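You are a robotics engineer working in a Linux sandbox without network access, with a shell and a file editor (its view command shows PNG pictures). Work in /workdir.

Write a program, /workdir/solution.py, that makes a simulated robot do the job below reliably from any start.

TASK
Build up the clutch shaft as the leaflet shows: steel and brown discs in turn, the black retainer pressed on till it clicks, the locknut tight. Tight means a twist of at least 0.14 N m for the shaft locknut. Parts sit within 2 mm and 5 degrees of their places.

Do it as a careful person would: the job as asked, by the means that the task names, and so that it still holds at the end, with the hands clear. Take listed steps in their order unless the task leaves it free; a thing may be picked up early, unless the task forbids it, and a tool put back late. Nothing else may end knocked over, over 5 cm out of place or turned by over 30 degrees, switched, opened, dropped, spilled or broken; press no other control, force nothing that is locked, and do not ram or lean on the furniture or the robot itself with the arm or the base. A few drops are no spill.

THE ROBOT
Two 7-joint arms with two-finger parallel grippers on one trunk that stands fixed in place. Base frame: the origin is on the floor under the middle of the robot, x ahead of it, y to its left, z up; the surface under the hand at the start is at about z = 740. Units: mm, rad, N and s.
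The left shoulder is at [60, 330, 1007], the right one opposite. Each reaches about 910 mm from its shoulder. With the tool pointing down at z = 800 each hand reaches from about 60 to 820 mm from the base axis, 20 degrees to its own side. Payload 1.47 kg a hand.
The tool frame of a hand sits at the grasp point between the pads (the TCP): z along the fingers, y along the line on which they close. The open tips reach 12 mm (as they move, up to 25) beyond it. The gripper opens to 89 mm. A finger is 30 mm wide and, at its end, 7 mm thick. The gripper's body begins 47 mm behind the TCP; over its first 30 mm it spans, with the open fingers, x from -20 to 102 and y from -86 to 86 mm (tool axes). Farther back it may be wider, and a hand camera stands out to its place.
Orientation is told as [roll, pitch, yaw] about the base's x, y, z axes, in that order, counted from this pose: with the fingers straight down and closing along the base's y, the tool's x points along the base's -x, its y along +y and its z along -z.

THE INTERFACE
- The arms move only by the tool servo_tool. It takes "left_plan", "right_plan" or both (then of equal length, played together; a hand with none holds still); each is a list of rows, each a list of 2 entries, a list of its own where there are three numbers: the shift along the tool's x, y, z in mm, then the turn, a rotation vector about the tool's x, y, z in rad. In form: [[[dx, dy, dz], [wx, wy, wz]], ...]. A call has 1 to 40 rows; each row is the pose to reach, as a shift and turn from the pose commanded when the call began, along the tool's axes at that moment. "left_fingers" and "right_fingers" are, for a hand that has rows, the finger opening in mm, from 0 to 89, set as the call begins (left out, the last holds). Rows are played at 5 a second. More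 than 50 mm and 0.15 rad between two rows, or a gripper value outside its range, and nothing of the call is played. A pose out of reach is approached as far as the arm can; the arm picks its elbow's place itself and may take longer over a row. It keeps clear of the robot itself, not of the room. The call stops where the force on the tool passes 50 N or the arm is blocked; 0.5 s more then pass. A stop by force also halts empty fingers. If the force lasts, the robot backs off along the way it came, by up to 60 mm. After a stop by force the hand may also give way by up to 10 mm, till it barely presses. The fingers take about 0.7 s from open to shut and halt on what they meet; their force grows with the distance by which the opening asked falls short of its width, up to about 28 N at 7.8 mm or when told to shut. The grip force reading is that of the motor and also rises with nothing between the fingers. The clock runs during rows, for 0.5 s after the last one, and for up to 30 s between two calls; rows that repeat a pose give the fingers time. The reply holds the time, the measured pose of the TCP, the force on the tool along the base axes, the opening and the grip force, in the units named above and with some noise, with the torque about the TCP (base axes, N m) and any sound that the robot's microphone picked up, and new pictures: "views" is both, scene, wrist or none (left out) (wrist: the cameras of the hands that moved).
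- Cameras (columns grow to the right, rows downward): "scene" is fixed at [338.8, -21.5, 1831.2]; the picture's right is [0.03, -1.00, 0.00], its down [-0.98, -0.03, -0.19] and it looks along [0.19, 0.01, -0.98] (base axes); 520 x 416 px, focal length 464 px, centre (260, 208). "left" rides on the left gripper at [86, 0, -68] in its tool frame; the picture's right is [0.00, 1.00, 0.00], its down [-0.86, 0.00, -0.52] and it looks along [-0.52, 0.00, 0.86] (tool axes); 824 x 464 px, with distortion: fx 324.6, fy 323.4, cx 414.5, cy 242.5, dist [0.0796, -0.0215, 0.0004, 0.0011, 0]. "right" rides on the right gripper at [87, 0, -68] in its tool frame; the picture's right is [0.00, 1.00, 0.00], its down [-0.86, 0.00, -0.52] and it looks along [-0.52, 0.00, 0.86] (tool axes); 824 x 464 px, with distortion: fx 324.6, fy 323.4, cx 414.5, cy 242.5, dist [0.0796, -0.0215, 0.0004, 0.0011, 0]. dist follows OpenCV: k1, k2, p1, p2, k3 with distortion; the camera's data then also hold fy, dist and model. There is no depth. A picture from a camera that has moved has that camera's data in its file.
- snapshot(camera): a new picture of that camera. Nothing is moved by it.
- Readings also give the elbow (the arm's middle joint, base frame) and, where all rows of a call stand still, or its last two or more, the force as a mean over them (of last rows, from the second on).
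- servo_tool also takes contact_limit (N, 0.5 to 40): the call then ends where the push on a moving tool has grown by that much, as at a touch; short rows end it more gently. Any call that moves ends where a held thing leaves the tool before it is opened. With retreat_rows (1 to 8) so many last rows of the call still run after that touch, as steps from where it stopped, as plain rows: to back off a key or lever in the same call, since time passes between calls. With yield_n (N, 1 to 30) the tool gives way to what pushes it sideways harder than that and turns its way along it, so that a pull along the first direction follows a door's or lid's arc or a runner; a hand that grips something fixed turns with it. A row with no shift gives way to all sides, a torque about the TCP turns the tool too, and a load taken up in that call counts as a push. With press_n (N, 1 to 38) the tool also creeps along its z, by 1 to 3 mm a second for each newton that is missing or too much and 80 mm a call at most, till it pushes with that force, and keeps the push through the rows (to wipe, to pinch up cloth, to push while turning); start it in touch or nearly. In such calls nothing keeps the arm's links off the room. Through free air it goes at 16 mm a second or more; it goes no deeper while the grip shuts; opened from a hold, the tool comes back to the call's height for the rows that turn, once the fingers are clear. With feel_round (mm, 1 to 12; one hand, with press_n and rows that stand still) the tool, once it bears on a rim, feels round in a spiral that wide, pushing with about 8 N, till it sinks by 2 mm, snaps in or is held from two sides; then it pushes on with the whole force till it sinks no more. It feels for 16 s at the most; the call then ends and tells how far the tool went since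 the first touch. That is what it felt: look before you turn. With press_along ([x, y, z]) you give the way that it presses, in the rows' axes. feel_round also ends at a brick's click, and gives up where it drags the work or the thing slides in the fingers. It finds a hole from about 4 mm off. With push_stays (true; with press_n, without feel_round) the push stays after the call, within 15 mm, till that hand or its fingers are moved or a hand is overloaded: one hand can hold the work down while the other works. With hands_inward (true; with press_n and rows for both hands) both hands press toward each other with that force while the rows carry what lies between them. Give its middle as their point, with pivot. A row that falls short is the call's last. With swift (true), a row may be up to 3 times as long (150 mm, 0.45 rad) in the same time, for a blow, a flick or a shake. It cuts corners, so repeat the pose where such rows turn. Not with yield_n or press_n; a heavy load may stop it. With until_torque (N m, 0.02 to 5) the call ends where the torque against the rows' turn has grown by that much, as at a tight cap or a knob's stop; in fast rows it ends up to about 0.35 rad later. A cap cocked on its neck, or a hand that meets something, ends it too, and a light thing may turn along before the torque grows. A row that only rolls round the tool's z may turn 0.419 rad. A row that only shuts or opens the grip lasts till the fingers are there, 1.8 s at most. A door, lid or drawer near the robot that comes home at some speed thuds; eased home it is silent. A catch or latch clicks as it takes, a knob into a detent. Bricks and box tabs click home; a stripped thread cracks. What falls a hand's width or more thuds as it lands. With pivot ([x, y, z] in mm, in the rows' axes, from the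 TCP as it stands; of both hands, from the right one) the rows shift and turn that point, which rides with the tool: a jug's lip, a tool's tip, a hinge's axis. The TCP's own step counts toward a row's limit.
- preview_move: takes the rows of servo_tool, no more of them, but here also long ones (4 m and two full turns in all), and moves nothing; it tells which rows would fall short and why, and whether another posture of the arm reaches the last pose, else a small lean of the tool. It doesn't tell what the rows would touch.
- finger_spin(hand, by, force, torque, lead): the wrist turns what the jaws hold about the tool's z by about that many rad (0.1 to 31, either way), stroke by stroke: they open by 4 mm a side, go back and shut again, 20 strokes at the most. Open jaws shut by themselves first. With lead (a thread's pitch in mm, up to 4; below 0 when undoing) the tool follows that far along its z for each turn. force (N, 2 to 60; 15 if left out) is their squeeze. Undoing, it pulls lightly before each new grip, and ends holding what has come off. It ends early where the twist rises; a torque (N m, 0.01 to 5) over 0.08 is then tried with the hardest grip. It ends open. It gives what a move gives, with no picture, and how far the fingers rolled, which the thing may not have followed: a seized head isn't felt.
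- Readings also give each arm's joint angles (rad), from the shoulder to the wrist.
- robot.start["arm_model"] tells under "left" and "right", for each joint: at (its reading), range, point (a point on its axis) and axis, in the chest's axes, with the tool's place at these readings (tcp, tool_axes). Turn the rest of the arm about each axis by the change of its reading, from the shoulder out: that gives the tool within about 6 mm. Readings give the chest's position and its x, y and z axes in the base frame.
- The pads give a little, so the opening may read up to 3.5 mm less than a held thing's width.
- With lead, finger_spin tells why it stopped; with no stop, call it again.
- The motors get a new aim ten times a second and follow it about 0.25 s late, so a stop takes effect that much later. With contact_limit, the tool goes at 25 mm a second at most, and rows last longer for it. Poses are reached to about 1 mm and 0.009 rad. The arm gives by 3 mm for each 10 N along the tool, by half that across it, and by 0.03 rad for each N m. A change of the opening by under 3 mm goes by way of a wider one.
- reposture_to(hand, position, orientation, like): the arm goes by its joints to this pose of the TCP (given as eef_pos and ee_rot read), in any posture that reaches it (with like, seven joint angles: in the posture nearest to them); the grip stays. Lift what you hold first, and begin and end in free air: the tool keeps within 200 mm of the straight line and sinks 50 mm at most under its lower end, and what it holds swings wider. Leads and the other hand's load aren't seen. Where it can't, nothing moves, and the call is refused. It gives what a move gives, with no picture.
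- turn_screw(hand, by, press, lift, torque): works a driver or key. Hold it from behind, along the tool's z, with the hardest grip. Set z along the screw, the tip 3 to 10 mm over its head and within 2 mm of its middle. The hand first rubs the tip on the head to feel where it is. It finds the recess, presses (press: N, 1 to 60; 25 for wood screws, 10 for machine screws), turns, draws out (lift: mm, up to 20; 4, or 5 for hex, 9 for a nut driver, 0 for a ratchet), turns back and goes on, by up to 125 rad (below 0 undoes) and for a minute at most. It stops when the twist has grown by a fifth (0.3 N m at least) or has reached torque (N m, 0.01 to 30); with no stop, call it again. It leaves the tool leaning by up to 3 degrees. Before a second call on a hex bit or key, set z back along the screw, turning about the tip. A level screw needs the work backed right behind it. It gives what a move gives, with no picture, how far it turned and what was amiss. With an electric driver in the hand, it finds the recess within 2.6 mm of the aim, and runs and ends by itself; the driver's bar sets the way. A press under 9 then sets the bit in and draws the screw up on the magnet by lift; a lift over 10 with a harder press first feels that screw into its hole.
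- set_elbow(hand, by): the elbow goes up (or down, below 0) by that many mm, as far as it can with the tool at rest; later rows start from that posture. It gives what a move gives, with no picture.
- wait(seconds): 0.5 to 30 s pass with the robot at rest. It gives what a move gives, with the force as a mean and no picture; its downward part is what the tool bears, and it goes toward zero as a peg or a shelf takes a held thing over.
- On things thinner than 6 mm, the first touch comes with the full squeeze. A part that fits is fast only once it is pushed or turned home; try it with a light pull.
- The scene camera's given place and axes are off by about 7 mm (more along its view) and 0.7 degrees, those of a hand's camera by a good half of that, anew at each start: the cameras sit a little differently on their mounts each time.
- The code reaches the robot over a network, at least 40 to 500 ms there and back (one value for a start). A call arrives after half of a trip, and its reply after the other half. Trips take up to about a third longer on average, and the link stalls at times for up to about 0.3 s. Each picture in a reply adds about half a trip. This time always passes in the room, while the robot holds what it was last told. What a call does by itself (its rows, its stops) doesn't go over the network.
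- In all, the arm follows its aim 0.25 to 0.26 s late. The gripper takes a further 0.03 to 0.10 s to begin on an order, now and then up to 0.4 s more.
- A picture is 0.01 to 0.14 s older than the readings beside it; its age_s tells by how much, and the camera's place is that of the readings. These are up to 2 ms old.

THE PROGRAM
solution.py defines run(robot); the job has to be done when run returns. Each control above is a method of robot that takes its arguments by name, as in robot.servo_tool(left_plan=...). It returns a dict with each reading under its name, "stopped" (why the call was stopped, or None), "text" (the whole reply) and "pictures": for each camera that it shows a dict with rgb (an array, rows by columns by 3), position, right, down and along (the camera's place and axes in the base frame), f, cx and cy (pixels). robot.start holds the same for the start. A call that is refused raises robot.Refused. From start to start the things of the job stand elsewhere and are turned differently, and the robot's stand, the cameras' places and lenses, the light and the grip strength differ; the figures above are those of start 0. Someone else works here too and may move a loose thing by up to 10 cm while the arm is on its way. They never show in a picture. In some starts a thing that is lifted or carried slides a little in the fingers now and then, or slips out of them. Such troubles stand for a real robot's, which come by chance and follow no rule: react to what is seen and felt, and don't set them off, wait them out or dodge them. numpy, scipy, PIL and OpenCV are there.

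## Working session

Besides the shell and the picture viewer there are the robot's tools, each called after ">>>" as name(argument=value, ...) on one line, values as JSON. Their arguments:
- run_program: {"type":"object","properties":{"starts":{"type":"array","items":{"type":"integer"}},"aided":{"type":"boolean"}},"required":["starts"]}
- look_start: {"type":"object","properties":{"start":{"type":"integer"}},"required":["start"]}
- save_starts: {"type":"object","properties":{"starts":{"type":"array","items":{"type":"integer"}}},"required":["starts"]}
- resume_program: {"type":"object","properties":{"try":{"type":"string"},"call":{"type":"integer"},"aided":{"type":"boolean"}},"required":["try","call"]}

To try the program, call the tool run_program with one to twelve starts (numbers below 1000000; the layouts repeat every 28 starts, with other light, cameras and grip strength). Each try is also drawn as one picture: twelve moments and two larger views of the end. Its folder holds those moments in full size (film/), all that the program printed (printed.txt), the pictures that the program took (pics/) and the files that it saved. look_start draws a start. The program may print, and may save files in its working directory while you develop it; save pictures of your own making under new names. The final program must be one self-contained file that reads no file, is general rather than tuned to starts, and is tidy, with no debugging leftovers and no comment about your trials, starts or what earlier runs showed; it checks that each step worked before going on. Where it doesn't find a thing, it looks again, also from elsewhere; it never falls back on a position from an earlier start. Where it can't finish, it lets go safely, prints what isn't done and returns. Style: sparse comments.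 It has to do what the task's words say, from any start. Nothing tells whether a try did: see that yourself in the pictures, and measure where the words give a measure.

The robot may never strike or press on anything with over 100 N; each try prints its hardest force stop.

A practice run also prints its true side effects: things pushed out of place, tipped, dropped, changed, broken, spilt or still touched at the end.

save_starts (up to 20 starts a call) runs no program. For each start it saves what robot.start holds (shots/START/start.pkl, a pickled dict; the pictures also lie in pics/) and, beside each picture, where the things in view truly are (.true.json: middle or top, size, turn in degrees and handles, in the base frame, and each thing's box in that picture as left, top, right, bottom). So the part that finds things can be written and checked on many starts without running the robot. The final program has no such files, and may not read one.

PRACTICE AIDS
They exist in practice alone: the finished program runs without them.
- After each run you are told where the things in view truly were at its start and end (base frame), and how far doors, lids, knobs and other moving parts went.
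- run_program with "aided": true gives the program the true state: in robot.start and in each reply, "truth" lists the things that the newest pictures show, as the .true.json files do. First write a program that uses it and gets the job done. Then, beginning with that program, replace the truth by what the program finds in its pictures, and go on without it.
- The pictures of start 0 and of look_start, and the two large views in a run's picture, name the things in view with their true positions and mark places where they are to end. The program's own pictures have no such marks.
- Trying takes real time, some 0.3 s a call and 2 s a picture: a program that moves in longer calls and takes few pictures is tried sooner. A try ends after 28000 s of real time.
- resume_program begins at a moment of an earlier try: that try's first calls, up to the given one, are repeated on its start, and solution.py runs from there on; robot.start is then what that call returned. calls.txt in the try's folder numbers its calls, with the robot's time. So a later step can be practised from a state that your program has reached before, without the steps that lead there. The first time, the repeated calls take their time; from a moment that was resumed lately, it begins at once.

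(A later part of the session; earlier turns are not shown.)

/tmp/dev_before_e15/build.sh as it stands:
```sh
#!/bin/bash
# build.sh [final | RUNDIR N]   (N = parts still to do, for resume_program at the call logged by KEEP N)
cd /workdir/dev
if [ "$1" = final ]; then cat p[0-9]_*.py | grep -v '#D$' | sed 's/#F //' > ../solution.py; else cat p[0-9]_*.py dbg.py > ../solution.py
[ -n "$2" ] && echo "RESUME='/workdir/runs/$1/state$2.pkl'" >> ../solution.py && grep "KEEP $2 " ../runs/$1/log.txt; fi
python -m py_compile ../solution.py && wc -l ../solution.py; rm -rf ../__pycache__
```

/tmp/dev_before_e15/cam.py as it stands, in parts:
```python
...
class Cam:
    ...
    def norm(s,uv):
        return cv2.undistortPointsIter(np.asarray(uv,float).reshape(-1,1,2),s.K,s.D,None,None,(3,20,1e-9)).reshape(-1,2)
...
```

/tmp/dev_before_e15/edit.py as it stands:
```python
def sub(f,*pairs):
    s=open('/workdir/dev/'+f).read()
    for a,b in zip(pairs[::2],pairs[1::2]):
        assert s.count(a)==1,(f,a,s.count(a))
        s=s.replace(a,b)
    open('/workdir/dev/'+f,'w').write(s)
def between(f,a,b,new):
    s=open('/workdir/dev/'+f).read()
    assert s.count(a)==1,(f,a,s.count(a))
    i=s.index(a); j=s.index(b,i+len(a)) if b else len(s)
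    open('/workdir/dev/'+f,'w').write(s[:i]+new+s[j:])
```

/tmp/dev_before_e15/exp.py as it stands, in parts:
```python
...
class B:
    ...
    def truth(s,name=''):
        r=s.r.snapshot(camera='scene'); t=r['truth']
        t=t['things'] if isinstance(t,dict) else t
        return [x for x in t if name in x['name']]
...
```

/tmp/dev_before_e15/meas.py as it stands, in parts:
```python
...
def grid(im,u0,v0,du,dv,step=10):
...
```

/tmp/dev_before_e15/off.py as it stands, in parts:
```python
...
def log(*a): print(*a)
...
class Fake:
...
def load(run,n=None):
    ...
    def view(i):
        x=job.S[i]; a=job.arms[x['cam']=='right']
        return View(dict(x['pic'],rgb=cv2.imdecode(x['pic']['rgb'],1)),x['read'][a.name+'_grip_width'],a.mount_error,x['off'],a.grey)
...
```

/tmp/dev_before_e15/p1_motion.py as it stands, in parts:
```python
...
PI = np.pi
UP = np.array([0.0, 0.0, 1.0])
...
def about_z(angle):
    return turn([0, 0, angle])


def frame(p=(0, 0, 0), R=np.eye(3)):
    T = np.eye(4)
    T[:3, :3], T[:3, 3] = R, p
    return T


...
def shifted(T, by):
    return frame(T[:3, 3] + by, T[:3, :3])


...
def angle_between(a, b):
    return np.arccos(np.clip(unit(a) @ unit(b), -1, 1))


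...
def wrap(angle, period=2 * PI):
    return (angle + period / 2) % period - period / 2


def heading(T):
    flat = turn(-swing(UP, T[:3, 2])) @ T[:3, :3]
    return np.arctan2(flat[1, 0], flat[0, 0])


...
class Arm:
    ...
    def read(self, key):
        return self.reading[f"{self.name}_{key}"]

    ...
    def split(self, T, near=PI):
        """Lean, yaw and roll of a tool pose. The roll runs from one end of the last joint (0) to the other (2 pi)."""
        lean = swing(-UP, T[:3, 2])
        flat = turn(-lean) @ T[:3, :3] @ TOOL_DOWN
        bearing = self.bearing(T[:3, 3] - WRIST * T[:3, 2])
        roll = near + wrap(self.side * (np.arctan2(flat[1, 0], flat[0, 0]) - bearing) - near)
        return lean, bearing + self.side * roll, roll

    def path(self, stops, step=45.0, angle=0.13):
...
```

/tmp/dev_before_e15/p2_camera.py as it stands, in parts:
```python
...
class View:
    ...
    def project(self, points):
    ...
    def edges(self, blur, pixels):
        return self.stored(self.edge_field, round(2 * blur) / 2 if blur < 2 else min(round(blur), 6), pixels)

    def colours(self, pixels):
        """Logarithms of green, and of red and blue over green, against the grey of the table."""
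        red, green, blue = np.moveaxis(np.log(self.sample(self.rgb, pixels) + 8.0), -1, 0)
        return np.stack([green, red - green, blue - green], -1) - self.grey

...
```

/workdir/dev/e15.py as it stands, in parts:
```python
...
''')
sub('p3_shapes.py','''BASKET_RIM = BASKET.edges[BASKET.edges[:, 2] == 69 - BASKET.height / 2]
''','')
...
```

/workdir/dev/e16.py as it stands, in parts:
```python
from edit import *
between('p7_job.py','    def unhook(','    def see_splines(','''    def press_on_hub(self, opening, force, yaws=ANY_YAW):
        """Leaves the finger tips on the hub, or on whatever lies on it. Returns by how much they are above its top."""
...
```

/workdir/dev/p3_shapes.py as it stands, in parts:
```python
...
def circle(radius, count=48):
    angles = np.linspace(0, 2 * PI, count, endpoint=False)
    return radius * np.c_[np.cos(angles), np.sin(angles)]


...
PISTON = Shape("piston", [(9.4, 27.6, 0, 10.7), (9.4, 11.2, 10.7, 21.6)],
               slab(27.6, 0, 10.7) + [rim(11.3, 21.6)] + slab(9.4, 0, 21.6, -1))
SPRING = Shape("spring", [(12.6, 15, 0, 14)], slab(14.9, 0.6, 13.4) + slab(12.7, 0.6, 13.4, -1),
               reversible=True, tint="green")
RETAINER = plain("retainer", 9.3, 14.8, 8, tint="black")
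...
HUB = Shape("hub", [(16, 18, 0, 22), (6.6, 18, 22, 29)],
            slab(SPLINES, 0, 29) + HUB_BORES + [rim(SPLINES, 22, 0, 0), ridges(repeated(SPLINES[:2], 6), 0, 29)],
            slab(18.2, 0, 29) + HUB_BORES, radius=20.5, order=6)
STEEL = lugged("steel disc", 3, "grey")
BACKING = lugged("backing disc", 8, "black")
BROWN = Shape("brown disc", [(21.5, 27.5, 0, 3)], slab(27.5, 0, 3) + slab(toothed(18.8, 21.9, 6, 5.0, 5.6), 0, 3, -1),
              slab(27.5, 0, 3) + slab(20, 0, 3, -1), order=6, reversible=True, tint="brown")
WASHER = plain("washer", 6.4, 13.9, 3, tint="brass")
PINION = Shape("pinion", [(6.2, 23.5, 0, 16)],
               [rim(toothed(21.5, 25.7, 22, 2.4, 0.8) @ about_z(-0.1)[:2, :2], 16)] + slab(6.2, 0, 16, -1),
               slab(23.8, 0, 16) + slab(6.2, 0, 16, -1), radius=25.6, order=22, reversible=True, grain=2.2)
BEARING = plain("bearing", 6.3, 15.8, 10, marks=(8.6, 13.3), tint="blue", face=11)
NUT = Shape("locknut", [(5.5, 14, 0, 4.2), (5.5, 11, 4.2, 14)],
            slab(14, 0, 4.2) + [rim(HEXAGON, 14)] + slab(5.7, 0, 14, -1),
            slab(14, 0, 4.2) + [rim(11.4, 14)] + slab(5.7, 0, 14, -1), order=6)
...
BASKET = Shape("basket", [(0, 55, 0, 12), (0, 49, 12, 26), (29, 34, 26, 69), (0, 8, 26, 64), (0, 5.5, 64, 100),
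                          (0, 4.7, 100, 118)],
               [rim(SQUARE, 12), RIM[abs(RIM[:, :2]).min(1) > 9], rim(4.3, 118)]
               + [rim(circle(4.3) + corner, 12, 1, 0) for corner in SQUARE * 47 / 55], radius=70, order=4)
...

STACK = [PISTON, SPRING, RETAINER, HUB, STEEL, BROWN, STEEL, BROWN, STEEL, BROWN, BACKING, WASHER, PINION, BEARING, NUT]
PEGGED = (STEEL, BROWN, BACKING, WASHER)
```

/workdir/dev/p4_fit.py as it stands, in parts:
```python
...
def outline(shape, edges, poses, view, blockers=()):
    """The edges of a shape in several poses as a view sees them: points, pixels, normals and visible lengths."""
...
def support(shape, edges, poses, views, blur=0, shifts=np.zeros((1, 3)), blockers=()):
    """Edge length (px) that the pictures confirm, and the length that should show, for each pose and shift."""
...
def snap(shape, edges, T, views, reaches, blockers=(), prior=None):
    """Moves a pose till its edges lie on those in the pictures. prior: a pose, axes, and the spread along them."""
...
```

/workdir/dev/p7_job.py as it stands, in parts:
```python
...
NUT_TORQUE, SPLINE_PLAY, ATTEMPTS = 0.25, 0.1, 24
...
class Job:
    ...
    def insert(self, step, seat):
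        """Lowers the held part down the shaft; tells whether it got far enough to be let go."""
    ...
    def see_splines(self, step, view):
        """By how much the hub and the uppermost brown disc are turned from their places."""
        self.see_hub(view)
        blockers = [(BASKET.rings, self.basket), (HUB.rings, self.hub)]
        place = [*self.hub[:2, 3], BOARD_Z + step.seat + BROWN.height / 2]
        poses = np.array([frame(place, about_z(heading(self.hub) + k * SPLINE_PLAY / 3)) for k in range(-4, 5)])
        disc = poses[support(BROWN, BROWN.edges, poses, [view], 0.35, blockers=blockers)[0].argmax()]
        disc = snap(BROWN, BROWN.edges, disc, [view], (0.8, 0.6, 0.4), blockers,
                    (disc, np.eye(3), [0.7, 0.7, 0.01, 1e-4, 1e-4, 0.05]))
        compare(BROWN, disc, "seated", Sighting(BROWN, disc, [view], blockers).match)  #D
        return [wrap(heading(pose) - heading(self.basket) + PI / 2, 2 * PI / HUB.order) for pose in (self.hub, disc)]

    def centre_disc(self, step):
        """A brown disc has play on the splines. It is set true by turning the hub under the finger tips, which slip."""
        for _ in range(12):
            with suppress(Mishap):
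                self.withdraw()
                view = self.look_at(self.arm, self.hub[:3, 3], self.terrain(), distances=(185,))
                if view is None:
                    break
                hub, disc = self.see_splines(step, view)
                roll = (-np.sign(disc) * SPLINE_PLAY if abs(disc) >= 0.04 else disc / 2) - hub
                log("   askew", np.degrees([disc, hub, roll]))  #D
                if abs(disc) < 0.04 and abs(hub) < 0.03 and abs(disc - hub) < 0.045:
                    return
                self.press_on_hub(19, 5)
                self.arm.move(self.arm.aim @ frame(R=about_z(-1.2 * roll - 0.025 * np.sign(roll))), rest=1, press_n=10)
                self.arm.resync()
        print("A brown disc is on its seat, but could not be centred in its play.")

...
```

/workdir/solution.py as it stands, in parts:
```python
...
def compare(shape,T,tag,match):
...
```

```bash
cd /workdir/dev; cat > t_spl.py <<'E'
from off import *
import sys
def near(r,s): steps=np.arange(-r,r+0.01,s); return grid(steps,steps).reshape(-1,3)
INNER=BROWN.edges[(np.hypot(*BROWN.edges[:,:2].T)<25)]
TOPI=INNER[INNER[:,2]>0]
def est(view,basket,hub,z,E,r,snapit):
    bl=[(BASKET.rings,basket),(HUB.rings,hub)]
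    poses=np.array([frame([*hub[:2,3],z],about_z(heading(hub)+k*SPLINE_PLAY/4)) for k in range(-5,6)])
    S=near(r,0.5); f=support(BROWN,E,poses,[view],0.35,S,bl)[0]; k,n=np.unravel_index(f.argmax(),f.shape); disc=shifted(poses[k],S[n])
    if snapit: disc=snap(BROWN,BROWN.edges,disc,[view],(0.8,0.6,0.4)[-snapit:],bl,(disc,np.eye(3),[0.7,0.7,0.01,1e-4,1e-4,0.05]))
    return heading(disc)
V=[(BROWN.edges,0,3),(BROWN.edges,1.5,3),(BROWN.edges,1.5,1),(BROWN.edges,1.5,0),(INNER,1.5,0),(TOPI,1.5,0)]
rows=[]
for run in sys.argv[1:]:
    job=load(run); pic=None
    for l in open(f'/workdir/runs/{run}/log.txt'):
        m=re.search(r' pic (\d+) ',l)
        if m: pic=int(m.group(1))
        m=re.search(r'(hover|survey) basket \[(.*?)\] tilt \d+ yaw (\S+)',l)
        if m: basket=frame(np.array(m.group(2).split(),float),about_z(np.radians(float(m.group(3)))))
        m=re.search(r'hover hub \[(.*?)\] tilt \d+ yaw (\S+)',l)
        if m: hub=frame(np.array(m.group(1).split(),float),about_z(np.radians(float(m.group(2)))))
        m=re.search(r'seated brown disc \[(.*?)\]',l)
        if m:
            z=float(m.group(1).split()[2]); t=[t for t in job.truth(pic,BROWN) if abs(t['centre'][2]-z)<1.5 and abs(t['centre'][0]-hub[0,3])<5]
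            if not t: continue
            v=job.view(pic); e=[np.degrees(wrap(est(v,basket,hub,z,*a)-np.radians(t[0]['yaw']),PI/3)) for a in V]
            rows.append(e); 
            if np.abs(e).max()>2.6: print(run,pic,round(z),np.array(e),'elev',round(np.degrees(angle_between(v.eye-hub[:3,3],UP))))
rows=np.array(rows); print(len(rows),np.sqrt((rows**2).mean(0)),(abs(rows)>2.6).sum(0))
E
OMP_NUM_THREADS=1 python t_spl.py 037_start88 037_start62 037_start77 037_start76 2>&1 | tail -40
```

```text
037_start88 49 797 [ 4.59  4.74  4.89  4.73 -2.43 -2.43] elev 10
037_start88 50 797 [ 3.58  3.02  2.22  1.73 -6.86 -5.43] elev 10
037_start88 51 797 [ 2.33  2.32  2.21  1.73 -9.73 -8.3 ] elev 11
037_start88 52 797 [ 2.15  2.28  2.5   2.43 -3.3  -3.3 ] elev 11
037_start88 68 803 [ 0.59  0.63  0.45 -0.14  2.73 -0.14] elev 10
037_start88 69 803 [-0.24 -0.24 -0.3  -0.43  3.86 -0.43] elev 10
037_start62 43 797 [-5.11 -4.07 -4.33 -4.16  1.57 -1.3 ] elev 12
037_start62 44 797 [-3.39 -2.95 -3.38 -4.16  0.14  0.14] elev 12
037_start62 45 797 [14.57 -0.47 -0.48 -0.16 12.73 -0.16] elev 13
037_start62 48 797 [2.4  2.36 2.2  2.3  5.16 0.86] elev 12
037_start62 49 797 [-4.15 -4.12 -4.9  -5.16 -5.16 -5.16] elev 12
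037_start62 50 797 [-0.78 -0.97 -0.78 -0.3  -3.16 -1.73] elev 13
037_start62 51 797 [-3.92 -3.92 -3.96 -4.3  -5.73 -4.3 ] elev 12
037_start77 72 797 [-1.56 -1.56 -1.37 -1.14  3.16  3.16] elev 11
037_start76 67 803 [-0.31 -0.31 -0.36 -0.   -2.86 -2.86] elev 11
38 [3.01 1.76 1.82 1.87 3.61 2.39] [ 7  6  5  5 12  7]
```

```bash
cd /workdir/dev; cat > /tmp/s.py <<'E'
import sys; sys.path.insert(0,'/workdir/dev')
from off import *
items=[]
ims=[]
for run,i in (('037_start62',43),('037_start62',51),('037_start88',49)):
    job=load(run); t=[t for t in job.truth(i,BROWN) if abs(t['centre'][2]-797)<1.5][0]; T=frame([*t['centre'][:2],797.3],about_z(np.radians(t['yaw'])))
    v=job.view(i); c=v.project(T[:3,3]); r=62; size=400; k=size/(2*r); M=np.array([[k,0,-k*(c[0]-r)],[0,k,-k*(c[1]-r)]])
    im=cv2.warpAffine(v.rgb,M,(size,size),flags=cv2.INTER_CUBIC)[...,::-1].copy(); im=(255*(im/255)**0.6).astype(np.uint8); raw=im.copy()
    _,px,_,w=outline(BROWN,BROWN.edges,T[None],v,[(BASKET.rings,job.basket),(HUB.rings,job.hub)])
    for p in px[0][w[0]>0]: cv2.circle(im,tuple(int(u) for u in M@np.r_[p,1]),1,(0,255,255),-1)
    ims.append(np.vstack([raw,im]))
cv2.imwrite('/workdir/dev/m.png',np.hstack(ims))
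E
python /tmp/s.py
```

```text
(no output)
```

View /workdir/dev/m.png

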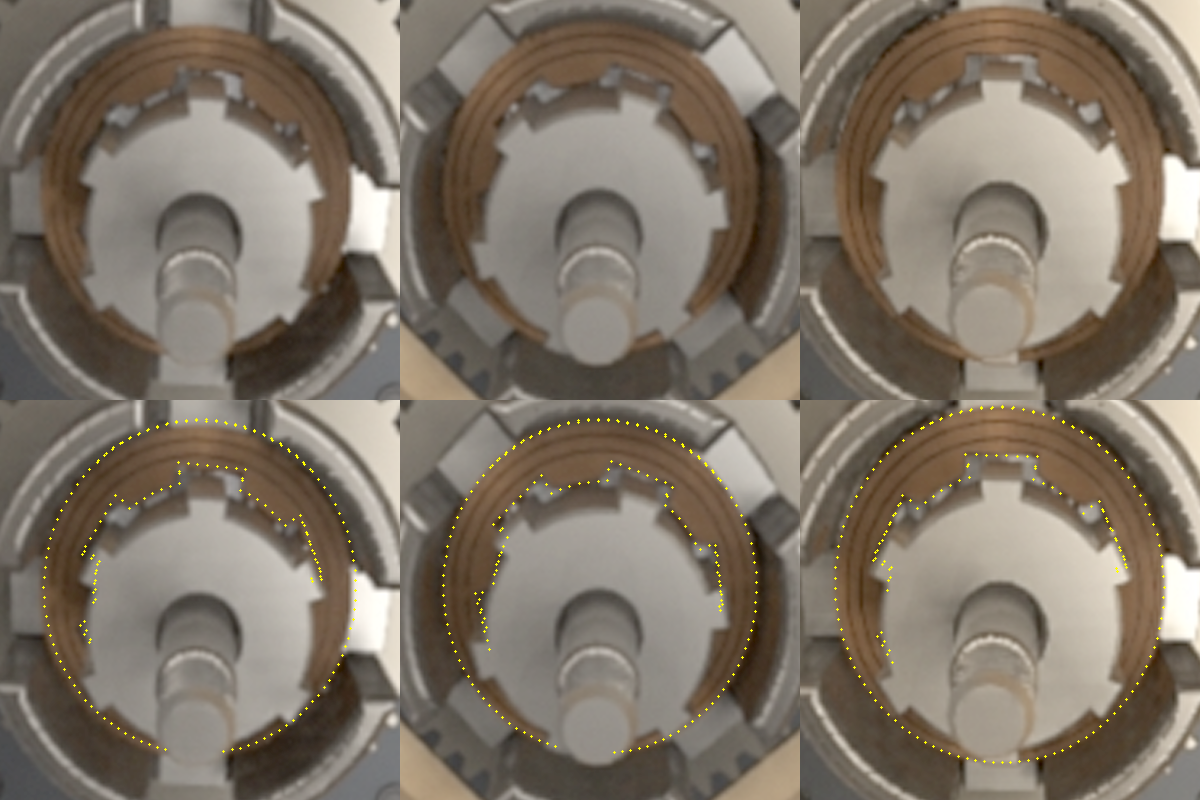

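```bash
cd /workdir/dev; python - <<'E'
s=open('t_spl.py').read()
a=s.index('def est('); b=s.index('rows=[]')
s=s[:a]+'''def est(view,basket,hub,z,r,span,cap,wb):
    bl=[(BASKET.rings,basket),(HUB.rings,hub)]
    T=frame([*hub[:2,3],z],hub[:3,:3]); S=near(1.5,0.5)
    T=shifted(T,S[support(BROWN,BROWN.rough,T[None],[view],0.35,S,bl)[0].argmax()]) if 0 else T
    poses=np.array([frame([*hub[:2,3],z],about_z(heading(hub)+k*SPLINE_PLAY/4)) for k in range(-5,6)])
    f=support(BROWN,BROWN.edges,poses,[view],0.35,S,bl)[0]; k,n=np.unravel_index(f.argmax(),f.shape); T=shifted(poses[k],S[n])
    if r is None: return heading(snap(BROWN,BROWN.edges,T,[view],(0.8,0.6,0.4),bl,(T,np.eye(3),[0.7,0.7,0.01,1e-4,1e-4,0.05])))
    az=np.arctan2(*(view.eye-T[:3,3])[1::-1]); ang=az+np.linspace(-span,span,180,endpoint=False); ways=np.c_[np.cos(ang),np.sin(ang),0*ang]
    top=T[:3,3]+1.5*UP
    c=[np.mean([view.colours(view.project(top+(q+e)*ways)) for e in (-0.4,0,0.4)],0) for q in (r,23.2)]
    d=np.minimum(np.linalg.norm((c[0]-c[1])*[wb,1,1],axis=1),cap)
    return np.angle(((d-d.mean())*np.exp(6j*ang)).sum())/6
V=[(None,0,0,0),(20.5,PI/2,0.3,0.5),(20.5,PI/3,0.3,0.5),(20.5,PI/2,0.2,0.5),(20.5,PI/2,0.3,0),(20.9,PI/2,0.3,0.5),(20.1,PI/2,0.3,0.5),(20.5,PI/2,0.2,1),(20.5,PI/3,0.15,0.5)]
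'''+s[b:]
open('t_spl2.py','w').write(s)
E
OMP_NUM_THREADS=1 python t_spl2.py 037_start88 037_start62 037_start77 037_start76 033_start78 033_start83 033_start59 2>&1 | tail -50
```

```text
037_start88 49 797 [ 4.74  0.03 -0.79  0.03  0.29 -0.13 -0.03 -1.74 -1.33] elev 10
037_start88 50 797 [ 3.02  0.6   1.04 -0.66  1.06  1.29  0.19 -3.86 -1.91] elev 10
037_start88 51 797 [ 2.32 -0.49  0.29 -1.83  0.22 -0.66 -0.18 -5.69 -2.7 ] elev 11
037_start88 52 797 [ 2.28 -0.58 -1.35 -1.08  0.37  0.62 -0.67 -2.77 -3.06] elev 11
037_start88 65 803 [ 0.32  0.76 -1.    1.25 -0.44  1.48  0.92  2.9  -0.15] elev 10
037_start88 67 803 [-0.68  1.29  2.6   1.52  2.76  0.97  0.93  2.02  2.3 ] elev 10
037_start62 43 797 [-4.07 -2.3  -2.79 -1.93 -1.33 -3.88 -2.11 -4.36 -2.41] elev 12
037_start62 44 797 [-2.95 -4.55 -1.56 -3.8  -4.79 -5.22 -3.52 -4.63 -2.94] elev 12
037_start62 45 797 [-0.47 -1.59 -2.61 -2.06 -1.32 -1.47 -2.3  -4.28 -4.07] elev 13
037_start62 46 797 [-1.06 -0.54 -0.32 -1.73  0.4  -0.17 -0.72 -3.57 -1.34] elev 12
037_start62 49 797 [-4.12 -1.32 -2.17 -1.12 -1.97 -0.85 -1.75 -1.5  -1.92] elev 12
037_start62 51 797 [-3.92  0.52 -0.5   0.47  0.51 -0.09  0.89  0.21 -0.5 ] elev 12
037_start62 83 808 [-0.1   2.19  0.2   1.87  4.13  2.33  1.95  1.23  0.58] elev 13
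037_start77 69 797 [-0.82 -0.87 -2.05  0.35 -4.12 -0.2  -1.82  3.06  0.4 ] elev 11
037_start76 52 797 [-0.99 -2.09 -3.42 -1.02 -3.2  -1.29 -4.23 -1.79 -2.02] elev 11
037_start76 55 797 [-0.24 -0.66 -0.75 -1.02 -0.13 -1.03 -0.72 -4.48 -2.17] elev 11
033_start78 52 797 [-0.71 -4.16 -3.38 -3.14 -3.92 -3.92 -5.45 -2.65 -1.8 ] elev 12
033_start78 53 797 [-0.16 -2.04 -2.36 -1.23 -2.21 -2.04 -2.86 -2.53 -1.82] elev 12
033_start78 54 797 [-0.21  0.2  -1.25 -0.07  0.86  0.25 -0.49 -2.81 -2.4 ] elev 12
033_start78 55 797 [-0.03 -1.83 -1.48 -2.32 -1.37 -0.78 -2.23 -3.52 -2.41] elev 12
033_start78 89 808 [ 0.11 -0.77  0.64 -0.66 -3.67  0.05 -0.72 -0.02  0.9 ] elev 12
033_start83 50 797 [-1.08 -6.07 -4.12 -3.58 -5.55 -8.96 -3.55 -5.06 -3.6 ] elev 13
033_start83 51 797 [-0.55 -5.24 -2.15 -5.3  -4.61 -5.91 -4.6  -6.79 -3.5 ] elev 13
033_start83 52 797 [12.35  1.35 -0.42  0.78  1.03  2.6   0.39  1.64 -0.29] elev 13
033_start83 53 797 [ 0.06 -1.01 -0.12 -2.5  -0.42 -0.22 -1.2  -5.93 -1.82] elev 13
033_start59 58 797 [ 0.19 -0.94  0.61 -1.7  -0.33  0.18 -0.72 -4.53 -1.28] elev 11
033_start59 59 797 [ 1.85 -0.61  0.68 -1.16  0.02 -0.87  0.46 -3.21 -0.94] elev 11
033_start59 77 803 [-1.29 -2.61 -1.56 -2.16 -1.58 -2.78 -2.22 -3.02 -1.22] elev 11
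033_start59 78 803 [-0.16 -0.78 -1.   -1.52 -0.67 -0.5  -0.7  -3.42 -2.06] elev 11
033_start59 80 803 [-0.53 -0.68 -0.74 -1.   -0.36 -0.31 -0.78 -2.61 -1.4 ] elev 11
73 [2.   1.53 1.34 1.44 1.79 1.87 1.52 2.52 1.56] [ 7  5  6  4  9  6  6 21  6]
```

```bash
cd /workdir/dev; python - <<'E'
s=open('t_spl.py').read()
a=s.index('def est('); b=s.index('rows=[]')
s=s[:a]+'''def est(view,basket,hub,z,mode,r,cap):
    bl=[(BASKET.rings,basket),(HUB.rings,hub)]
    T=frame([*hub[:2,3],z],hub[:3,:3])
    if mode: T=snap(BROWN,BROWN.edges,T,[view],(1.2,0.8,0.5),bl,(T,np.eye(3),[1,1,0.01,1e-4,1e-4,0.05]))
    def phase(T):
        az=np.arctan2(*(view.eye-T[:3,3])[1::-1]); ang=az+np.linspace(-PI/3,PI/3,120,endpoint=False); ways=np.c_[np.cos(ang),np.sin(ang),0*ang]
        c=[view.colours(view.project(T[:3,3]+1.5*UP+q*ways)) for q in (r,23.2)]
        d=np.minimum(np.linalg.norm((c[0]-c[1])*[0.5,1,1],axis=1),cap)
        return np.angle(d@np.exp(6j*ang))/6
    p=phase(T)
    if mode==2:
        T=frame(T[:3,3],about_z(p)); return heading(snap(BROWN,BROWN.edges,T,[view],(0.6,0.4),bl,(T,np.eye(3),[1,1,0.01,1e-4,1e-4,0.03])))
    if mode==3:
        T=frame(T[:3,3],about_z(p)); return heading(snap(BROWN,BROWN.edges,T,[view],(0.6,0.4),bl,(T,np.eye(3),[1,1,0.01,1e-4,1e-4,0.012])))
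    return p
V=[(0,20.5,0.3),(1,20.5,0.3),(1,20.5,0.22),(1,20.2,0.3),(2,20.5,0.3),(3,20.5,0.3)]
'''+s[b:]
open('t_spl2.py','w').write(s)
E
OMP_NUM_THREADS=1 python t_spl2.py 037_start88 037_start62 037_start77 037_start76 033_start78 033_start83 033_start59 2>&1 | tail -50
```

```text
037_start88 50 797 [ 3.04  0.36 -0.82 -0.21  1.16  0.58] elev 10
037_start88 51 797 [ 2.73 -0.77 -2.02 -0.75 -0.01 -0.63] elev 11
037_start62 45 797 [-2.76 -2.55 -3.03 -3.02 -1.02 -2.26] elev 13
037_start62 49 797 [-3.05 -2.42 -2.07 -2.92 -3.23 -2.61] elev 12
037_start77 69 797 [-2.54 -2.5  -1.05 -2.65 -1.62 -2.28] elev 11
037_start76 52 797 [-3.84 -3.91 -2.74 -5.   -3.74 -3.84] elev 11
037_start76 53 797 [-2.77 -2.65 -2.52 -3.47 -1.41 -2.27] elev 11
033_start78 52 797 [-3.46 -3.38 -2.74 -3.93 -2.79 -3.18] elev 12
033_start78 53 797 [-2.88 -1.35 -0.91 -2.12 -0.85 -1.25] elev 12
033_start83 67 803 [-3.97 -2.97 -2.02 -2.49 -1.72 -2.82] elev 12
73 [1.49 1.2  1.16 1.41 1.03 1.13] [9 4 3 6 3 4]
```

```bash
cd /workdir/dev; cat > e17.py <<'E'
from edit import *
between('p7_job.py','''        blockers = [(BASKET.rings, self.basket), (HUB.rings, self.hub)]
        place = [*self.hub''','    def centre_disc(','''        disc = frame([*self.hub[:2, 3], BOARD_Z + step.seat + BROWN.height / 2], self.hub[:3, :3])
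        disc = snap(BROWN, BROWN.edges, disc, [view], (1.2, 0.8, 0.5), [(BASKET.rings, self.basket), (HUB.rings, self.hub)],
                    (disc, np.eye(3), [1, 1, 0.01, 1e-4, 1e-4, 0.05]))
        # The notches on the camera's side are where the colour differs from that of the disc's face.
        angles = np.arctan2(*(view.eye - disc[:3, 3])[1::-1]) + np.linspace(-PI / 3, PI / 3, 120, endpoint=False)
        ways, top = np.c_[np.cos(angles), np.sin(angles), 0 * angles], disc[:3, 3] + BROWN.height / 2 * UP
        teeth, face = (view.colours(view.project(top + radius * ways)) for radius in (20.5, 23.2))
        notches = np.minimum(np.linalg.norm((teeth - face) * [0.5, 1, 1], axis=1), 0.22)
        yaw = np.angle(notches @ np.exp(1j * HUB.order * angles)) / HUB.order
        compare(BROWN, frame(disc[:3, 3], about_z(yaw)), "seated", 0)  #D
        return [wrap(angle - heading(self.basket) + PI / 2, 2 * PI / HUB.order) for angle in (heading(self.hub), yaw)]

''')
sub('p3_shapes.py','''STACK = [PISTON, SPRING, RETAINER, HUB, STEEL, BROWN, STEEL, BROWN, STEEL, BROWN, BACKING, WASHER, PINION, BEARING, NUT]
''','''STACK = [PISTON, SPRING, RETAINER, HUB, STEEL, BROWN, STEEL, BROWN, STEEL, BROWN, BACKING, WASHER, PINION, BEARING, NUT]  #D
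''')
E
python e17.py; ./build.sh final; python - <<'E'
import ast,re,collections
src=open('/workdir/solution.py').read(); t=ast.parse(src)
names=collections.Counter(re.findall(r'[A-Za-z_]\w*',src))
for n in ast.walk(t):
    if isinstance(n,(ast.FunctionDef,ast.ClassDef)) and names[n.name]<2 and not n.name.startswith('__'): print('unused def',n.name)
    if isinstance(n,ast.Name) and isinstance(n.ctx,ast.Store) and names[n.id]<2: print('unused name',n.id,n.lineno)
    if isinstance(n,ast.Attribute) and isinstance(n.ctx,ast.Store) and len(re.findall(r'\.'+n.attr+r'\b',src))<2: print('unused attr',n.attr,n.lineno)
    if isinstance(n,ast.alias) and names[n.asname or n.name]<2: print('unused import',n.name)
for f in ast.walk(t):
    if isinstance(f,ast.FunctionDef):
        st={n.id for n in ast.walk(f) if isinstance(n,ast.Name) and isinstance(n.ctx,ast.Store)}|{a.arg for a in f.args.args}
        ld={n.id for n in ast.walk(f) if isinstance(n,ast.Name) and isinstance(n.ctx,ast.Load)}
        if st-ld-{'_','self'}: print('unused local',f.name,st-ld-{'_','self'})
print(max(map(len,src.split('\n'))),sum(len(l)>120 for l in src.split('\n')))
E
python -m pyflakes ../solution.py 2>&1 | head; grep -n "#" ../solution.py | grep -v "# ----"
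```

```text
1980 ../solution.py
unused import least_squares
unused import linear_sum_assignment
unused def on_level
133 29
python3.13: No module named pyflakes
432:    # The features on the board then fix the height.
727:# Colours as the logarithms of red and of blue over green, against the grey of the table.
745:        # Bright steel shows its own colour only where it does not mirror the board.
1218:# Heights over the board: of a part's foot on its seat, and of its foot once it is past all that could catch it.
1224:# Place (for the left hand), yaw and lean of the tool.
1575:        # The tips advance as they shut. Beside a thin part that lies flat, they feel for the ground first.
1613:            # One picture tells the distance poorly. It is believed only as far as the part may have slid straight out.
1775:                # The finger is thicker higher up, and fits the slot only with its pad close to the slot's edge.
1808:        # The notches on the camera's side are where the colour differs from that of the disc's face.
```

```bash
cd /workdir; python - <<'E'
import re,glob,numpy as np
for f in sorted(glob.glob('runs/0[123]*/log.txt')):
    L=open(f).read().split('\n'); B=None
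    if any(l.startswith('DROP') for l in L): continue
    for i,l in enumerate(L):
        m=re.search(r'survey basket \[(.*?)\]',l)
        if m: B=np.array(m.group(1).split(),float)
        if 'slipped' in l and B is not None:
            rows=[re.search(r'#(\d+) (\d+)s (\w) \w+ \[(.*?)\].* w (\S+) (\S+)',x) for x in L[max(0,i-30):i]]; rows=[r for r in rows if r]
            last=rows[-2]; p=np.array(last.group(4).split(','),float)
            k=len(rows)-3
            while k>0 and float(rows[k].group(6))>10: k-=1
            g=rows[k+1]; q=np.array(g.group(4).split(','),float)
            print(f.split('/')[1],l[11:24],'dist to shaft %.0f z %.0f'%(np.linalg.norm((p-B)[:2]),p[2]),'from grasp %.0f'%np.linalg.norm(p-q),'after',int(last.group(2))-int(g.group(2)),'s',len(rows)-3-k,'calls')
E
```

```text
015_start3 brown disc sl dist to shaft 343 z 782 from grasp 0 after 0 s 0 calls
017_start0 piston slippe dist to shaft 162 z 783 from grasp 0 after 0 s 0 calls
017_start0 steel disc sl dist to shaft 223 z 830 from grasp 50 after 3 s 1 calls
017_start3 piston slippe dist to shaft 126 z 840 from grasp 49 after 2 s 1 calls
017_start3 piston slippe dist to shaft 129 z 840 from grasp 51 after 2 s 1 calls
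017_start3 spring slippe dist to shaft 419 z 824 from grasp 49 after 2 s 1 calls
017_start3 steel disc sl dist to shaft 187 z 778 from grasp 0 after 0 s 0 calls
024_start21 brown disc sl dist to shaft 188 z 785 from grasp 0 after 0 s 0 calls
024_start21 bearing slipp dist to shaft 353 z 830 from grasp 51 after 2 s 1 calls
024_start21 locknut slipp dist to shaft 316 z 815 from grasp 47 after 2 s 1 calls
024_start21 locknut slipp dist to shaft 110 z 785 from grasp 0 after 0 s 0 calls
024_start6 brown disc sl dist to shaft 221 z 783 from grasp 0 after 0 s 0 calls
024_start6 brown disc sl dist to shaft 339 z 833 from grasp 49 after 2 s 1 calls
024_start6 brown disc sl dist to shaft 353 z 783 from grasp 0 after 0 s 0 calls
029_start61 steel disc sl dist to shaft 160 z 940 from grasp 243 after 5 s 2 calls
029_start61 steel disc sl dist to shaft 136 z 941 from grasp 175 after 5 s 2 calls
033_start59 hub slipped f dist to shaft 142 z 848 from grasp 49 after 2 s 1 calls
033_start59 brown disc sl dist to shaft 185 z 830 from grasp 49 after 3 s 1 calls
037_start76 steel disc sl dist to shaft 183 z 829 from grasp 50 after 2 s 1 calls
037_start76 steel disc sl dist to shaft 175 z 829 from grasp 51 after 3 s 2 calls
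037_start77 steel disc sl dist to shaft 222 z 829 from grasp 50 after 2 s 1 calls
037_start77 backing disc  dist to shaft 233 z 942 from grasp 162 after 3 s 2 calls
```

```bash
cd /workdir/dev; awk 'length>120 && !/#D$/ {print FILENAME":"FNR":"$0}' p[0-9]_*.py
```

```text
p1_motion.py:187:                + np.maximum(0, 260 - np.hypot(wrist[..., 0], wrist[..., 1])) / 50 + 100 * ((slack < 3) | (margin < 0.3)))
p1_motion.py:248:        like = [-self.side * self.bearing(T[:3, 3] - WRIST * T[:3, 2]), 0, 0, joints[3], 0, joints[5], self.split(T)[2] - PI]
p2_camera.py:61:        return np.dstack([cv2.Scharr(layer, -1, *order, scale=blur / 25) for layer in layers for order in ((1, 0), (0, 1))])
p2_camera.py:168:    weights = np.r_[usable * weight, ((abs(gap) < 0.8) & (parallax > 0.15) & (abs(points[:, 2] - BOARD_Z) < 5)) * weight]
p3_shapes.py:33:    return np.c_[place, np.full(count, z), tangent, np.zeros(count), np.tile([face, side, ends[-1] / count], (count, 1))]
p3_shapes.py:77:        bands = [(face or (inner + outer) / 2, z, 0, way) for inner, outer, *ends in self.rings for z, way in zip(ends, (-1, 1))]
p3_shapes.py:78:        bands += [(outer, (low + high) / 2, 1, 0) for _, outer, low, high in self.rings if tint == "grey" and high - low > 6]
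p3_shapes.py:79:        self.skin, self.normals = (np.concatenate([np.c_[circle(band[k], 16), np.full(16, band[k + 1])] for band in bands])
p6_plan.py:185:    covered = ((abs(line[..., 0]) < 15 - 2 * abs(axis[:, 2:])) & (tip - line[..., 2] >= 2 * abs(axis[:, :1]))).mean(1) * band
p6_plan.py:234:    points, around = apply(part.pose, solid(part.shape)), np.concatenate([circle(part.shape.radius + gap, 24) for gap in (8, 20)])
p6_plan.py:252:        if terrain.above(poses, body).min() > 6 + min(12, top[2] - part.lowest) and terrain.above(poses, fingers, False).min() > -1:
p6_plan.py:259:    for roll, lean, row, away in product(np.arange(0.8, 5.6, 0.39), (0, 0.3, 0.6, -0.25), (-0.35, -0.1, 0.2), distances):
p7_job.py:39:        self.arm, self.width, self.shape, self.origin, self.pose = plan.arm, plan.hold.width, part.shape, part.place, pose
p7_job.py:175:                                                for step in STEPS[:-len(self.todo)] if step.seat + step.shape.height > 64]
p7_job.py:225:            found += views and self.find([shape], views, grid(middle[0] + steps, middle[1] + steps, levels[0] + 10), levels)
p7_job.py:247:            spots = [np.array([x, self.basket[1, 3] + arm.side * y, BOARD_Z]) for x, y in product((420, 610, 800), (70, 230, 390))]
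p7_job.py:316:        part, plans = min(options, key=lambda option: (option[0].lowest < PEG_Z + 4, option[1][0].cost if option[1] else 100))
p7_job.py:326:            if len(tried) < 10 and all(arm is not plan.arm or np.linalg.norm(R - pose[:3, :3]) > 0.15 for arm, R in tried):
p7_job.py:346:        """Slides a part to where there is more room or reach, with a corner of the shut fingers pressed on its middle."""
p7_job.py:348:        for _, move in sorted(drags(part, terrain, self.arms), key=lambda drag: drag[0] + 0.3 * self.dice.random())[:12]:
p7_job.py:431:        costs = np.maximum(0, 45 - np.max(reach, axis=0)) / 15 + np.linalg.norm((spots - self.basket[:3, 3])[:, :2], axis=1) / 200
p7_job.py:526:        arm.move(frame([*arm.aim[:2, 3], max(LOWEST_TCP + 1, seat[2, 3] - 1)], arm.aim[:3, :3]), step=1.2, contact_limit=3)
p7_job.py:536:        hub = snap(HUB, HUB.edges, self.hub, [view], (0.8, 0.6, 0.4), [(shape.rings, disc), (BASKET.rings, self.basket)],
p7_job.py:550:        costs = [(arm.strain(np.array(poses)).max() + (arm is not self.arm) + 0.3 * (1 - poses[0][:3, 0] @ arm.aim[:3, 0]), n, k)
p7_job.py:566:        arm.move(frame([*start[:2, 3], max(LOWEST_TCP, top - 4 + tip_reach(opening))], start[:3, :3]), step=2.5, contact_limit=force)
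p7_job.py:576:        arm, starts = self.reach_any([[axes @ tool_pose([end * 38.5, side * (opening / 2 + 4.2), 0], flip) for end in (-1, 1)]
p7_job.py:619:        disc = snap(BROWN, BROWN.edges, disc, [view], (1.2, 0.8, 0.5), [(BASKET.rings, self.basket), (HUB.rings, self.hub)],
p7_job.py:714:            arm.move(frame([*self.basket[:2, 3], top + excess - 8 + tip_reach(26)], arm.aim[:3, :3]), step=3, contact_limit=4)
p7_job.py:759:                if self.lost_at is not None and self.recover(step) or self.fetch(step, chance) and self.mount(step, chance):
```

```bash
cd /workdir/dev; ls; cat build.sh; cat edit.py; wc -l p[0-9]_*.py; awk 'length>120 && !/#D$/ {print FILENAME": "FNR": "$0}' p[0-9]_*.py
```

```text
ba.py
base.py
build.sh
cam.py
collect.py
data.py
dbg.py
dig.sh
dig2.sh
e10.py
e11.py
e12.py
e13.py
e14.py
e15.py
e16.py
e17.py
e6.py
e7.py
e8.py
e9.py
edit.py
exp.py
f.sh
last.sh
m.png
m2.png
meas.py
mont.py
off.py
p1_motion.py
p2_camera.py
p3_shapes.py
p4_fit.py
p5_search.py
p6_plan.py
p7_job.py
pm.py
sh.py
sv.py
t1.py
t_br.py
t_cal.py
t_cal2.py
t_cal3.py
t_cl.py
t_close.py
t_cloud.py
t_col.py
t_crop.py
t_dims.py
t_find.py
t_finger.py
t_fit0.py
t_fp.py
t_hub.py
t_lat.py
t_mem.py
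t_mis.py
t_mis2.py
t_mis3.py
t_nut.py
t_plan.py
t_pv.py
t_pv2.py
t_spl.py
t_spl2.py
t_spots.py
t_survey.py
t_w.py
t_yaw.py
t_z.py
x_bad.py
x_drop.py
x_lat.py
x_look.py
x_one.py
x_rub.py
x_slot.py
x_tumble.py
x_wall.py
#!/bin/bash
# build.sh [final | RUNDIR N]   (N = parts still to do, for resume_program at the call logged by KEEP N)
cd /workdir/dev
if [ "$1" = final ]; then cat p[0-9]_*.py | grep -v '#D$' | sed 's/#F //' > ../solution.py; else cat p[0-9]_*.py dbg.py > ../solution.py
[ -n "$2" ] && echo "RESUME='/workdir/runs/$1/state$2.pkl'" >> ../solution.py && grep "KEEP $2 " ../runs/$1/log.txt; fi
python -m py_compile ../solution.py && wc -l ../solution.py; rm -rf ../__pycache__
def sub(f,*pairs):
    s=open('/workdir/dev/'+f).read()
    for a,b in zip(pairs[::2],pairs[1::2]):
        assert s.count(a)==1,(f,a,s.count(a))
        s=s.replace(a,b)
    open('/workdir/dev/'+f,'w').write(s)
def between(f,a,b,new):
    s=open('/workdir/dev/'+f).read()
    assert s.count(a)==1,(f,a,s.count(a))
    i=s.index(a); j=s.index(b,i+len(a)) if b else len(s)
    open('/workdir/dev/'+f,'w').write(s[:i]+new+s[j:])
   266 p1_motion.py
   173 p2_camera.py
   132 p3_shapes.py
   152 p4_fit.py
   218 p5_search.py
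   269 p6_plan.py
   805 p7_job.py
  2015 total
p1_motion.py: 187:                 + np.maximum(0, 260 - np.hypot(wrist[..., 0], wrist[..., 1])) / 50 + 100 * ((slack < 3) | (margin < 0.3)))
p1_motion.py: 248:         like = [-self.side * self.bearing(T[:3, 3] - WRIST * T[:3, 2]), 0, 0, joints[3], 0, joints[5], self.split(T)[2] - PI]
p2_camera.py: 61:         return np.dstack([cv2.Scharr(layer, -1, *order, scale=blur / 25) for layer in layers for order in ((1, 0), (0, 1))])
p2_camera.py: 168:     weights = np.r_[usable * weight, ((abs(gap) < 0.8) & (parallax > 0.15) & (abs(points[:, 2] - BOARD_Z) < 5)) * weight]
p3_shapes.py: 33:     return np.c_[place, np.full(count, z), tangent, np.zeros(count), np.tile([face, side, ends[-1] / count], (count, 1))]
p3_shapes.py: 77:         bands = [(face or (inner + outer) / 2, z, 0, way) for inner, outer, *ends in self.rings for z, way in zip(ends, (-1, 1))]
p3_shapes.py: 78:         bands += [(outer, (low + high) / 2, 1, 0) for _, outer, low, high in self.rings if tint == "grey" and high - low > 6]
p3_shapes.py: 79:         self.skin, self.normals = (np.concatenate([np.c_[circle(band[k], 16), np.full(16, band[k + 1])] for band in bands])
p6_plan.py: 185:     covered = ((abs(line[..., 0]) < 15 - 2 * abs(axis[:, 2:])) & (tip - line[..., 2] >= 2 * abs(axis[:, :1]))).mean(1) * band
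p6_plan.py: 234:     points, around = apply(part.pose, solid(part.shape)), np.concatenate([circle(part.shape.radius + gap, 24) for gap in (8, 20)])
p6_plan.py: 252:         if terrain.above(poses, body).min() > 6 + min(12, top[2] - part.lowest) and terrain.above(poses, fingers, False).min() > -1:
p6_plan.py: 259:     for roll, lean, row, away in product(np.arange(0.8, 5.6, 0.39), (0, 0.3, 0.6, -0.25), (-0.35, -0.1, 0.2), distances):
p7_job.py: 39:         self.arm, self.width, self.shape, self.origin, self.pose = plan.arm, plan.hold.width, part.shape, part.place, pose
p7_job.py: 175:                                                 for step in STEPS[:-len(self.todo)] if step.seat + step.shape.height > 64]
p7_job.py: 225:             found += views and self.find([shape], views, grid(middle[0] + steps, middle[1] + steps, levels[0] + 10), levels)
p7_job.py: 247:             spots = [np.array([x, self.basket[1, 3] + arm.side * y, BOARD_Z]) for x, y in product((420, 610, 800), (70, 230, 390))]
p7_job.py: 316:         part, plans = min(options, key=lambda option: (option[0].lowest < PEG_Z + 4, option[1][0].cost if option[1] else 100))
p7_job.py: 326:             if len(tried) < 10 and all(arm is not plan.arm or np.linalg.norm(R - pose[:3, :3]) > 0.15 for arm, R in tried):
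p7_job.py: 346:         """Slides a part to where there is more room or reach, with a corner of the shut fingers pressed on its middle."""
p7_job.py: 348:         for _, move in sorted(drags(part, terrain, self.arms), key=lambda drag: drag[0] + 0.3 * self.dice.random())[:12]:
p7_job.py: 431:         costs = np.maximum(0, 45 - np.max(reach, axis=0)) / 15 + np.linalg.norm((spots - self.basket[:3, 3])[:, :2], axis=1) / 200
p7_job.py: 526:         arm.move(frame([*arm.aim[:2, 3], max(LOWEST_TCP + 1, seat[2, 3] - 1)], arm.aim[:3, :3]), step=1.2, contact_limit=3)
p7_job.py: 536:         hub = snap(HUB, HUB.edges, self.hub, [view], (0.8, 0.6, 0.4), [(shape.rings, disc), (BASKET.rings, self.basket)],
p7_job.py: 550:         costs = [(arm.strain(np.array(poses)).max() + (arm is not self.arm) + 0.3 * (1 - poses[0][:3, 0] @ arm.aim[:3, 0]), n, k)
p7_job.py: 566:         arm.move(frame([*start[:2, 3], max(LOWEST_TCP, top - 4 + tip_reach(opening))], start[:3, :3]), step=2.5, contact_limit=force)
p7_job.py: 576:         arm, starts = self.reach_any([[axes @ tool_pose([end * 38.5, side * (opening / 2 + 4.2), 0], flip) for end in (-1, 1)]
p7_job.py: 619:         disc = snap(BROWN, BROWN.edges, disc, [view], (1.2, 0.8, 0.5), [(BASKET.rings, self.basket), (HUB.rings, self.hub)],
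p7_job.py: 714:             arm.move(frame([*self.basket[:2, 3], top + excess - 8 + tip_reach(26)], arm.aim[:3, :3]), step=3, contact_limit=4)
p7_job.py: 759:                 if self.lost_at is not None and self.recover(step) or self.fetch(step, chance) and self.mount(step, chance):
```

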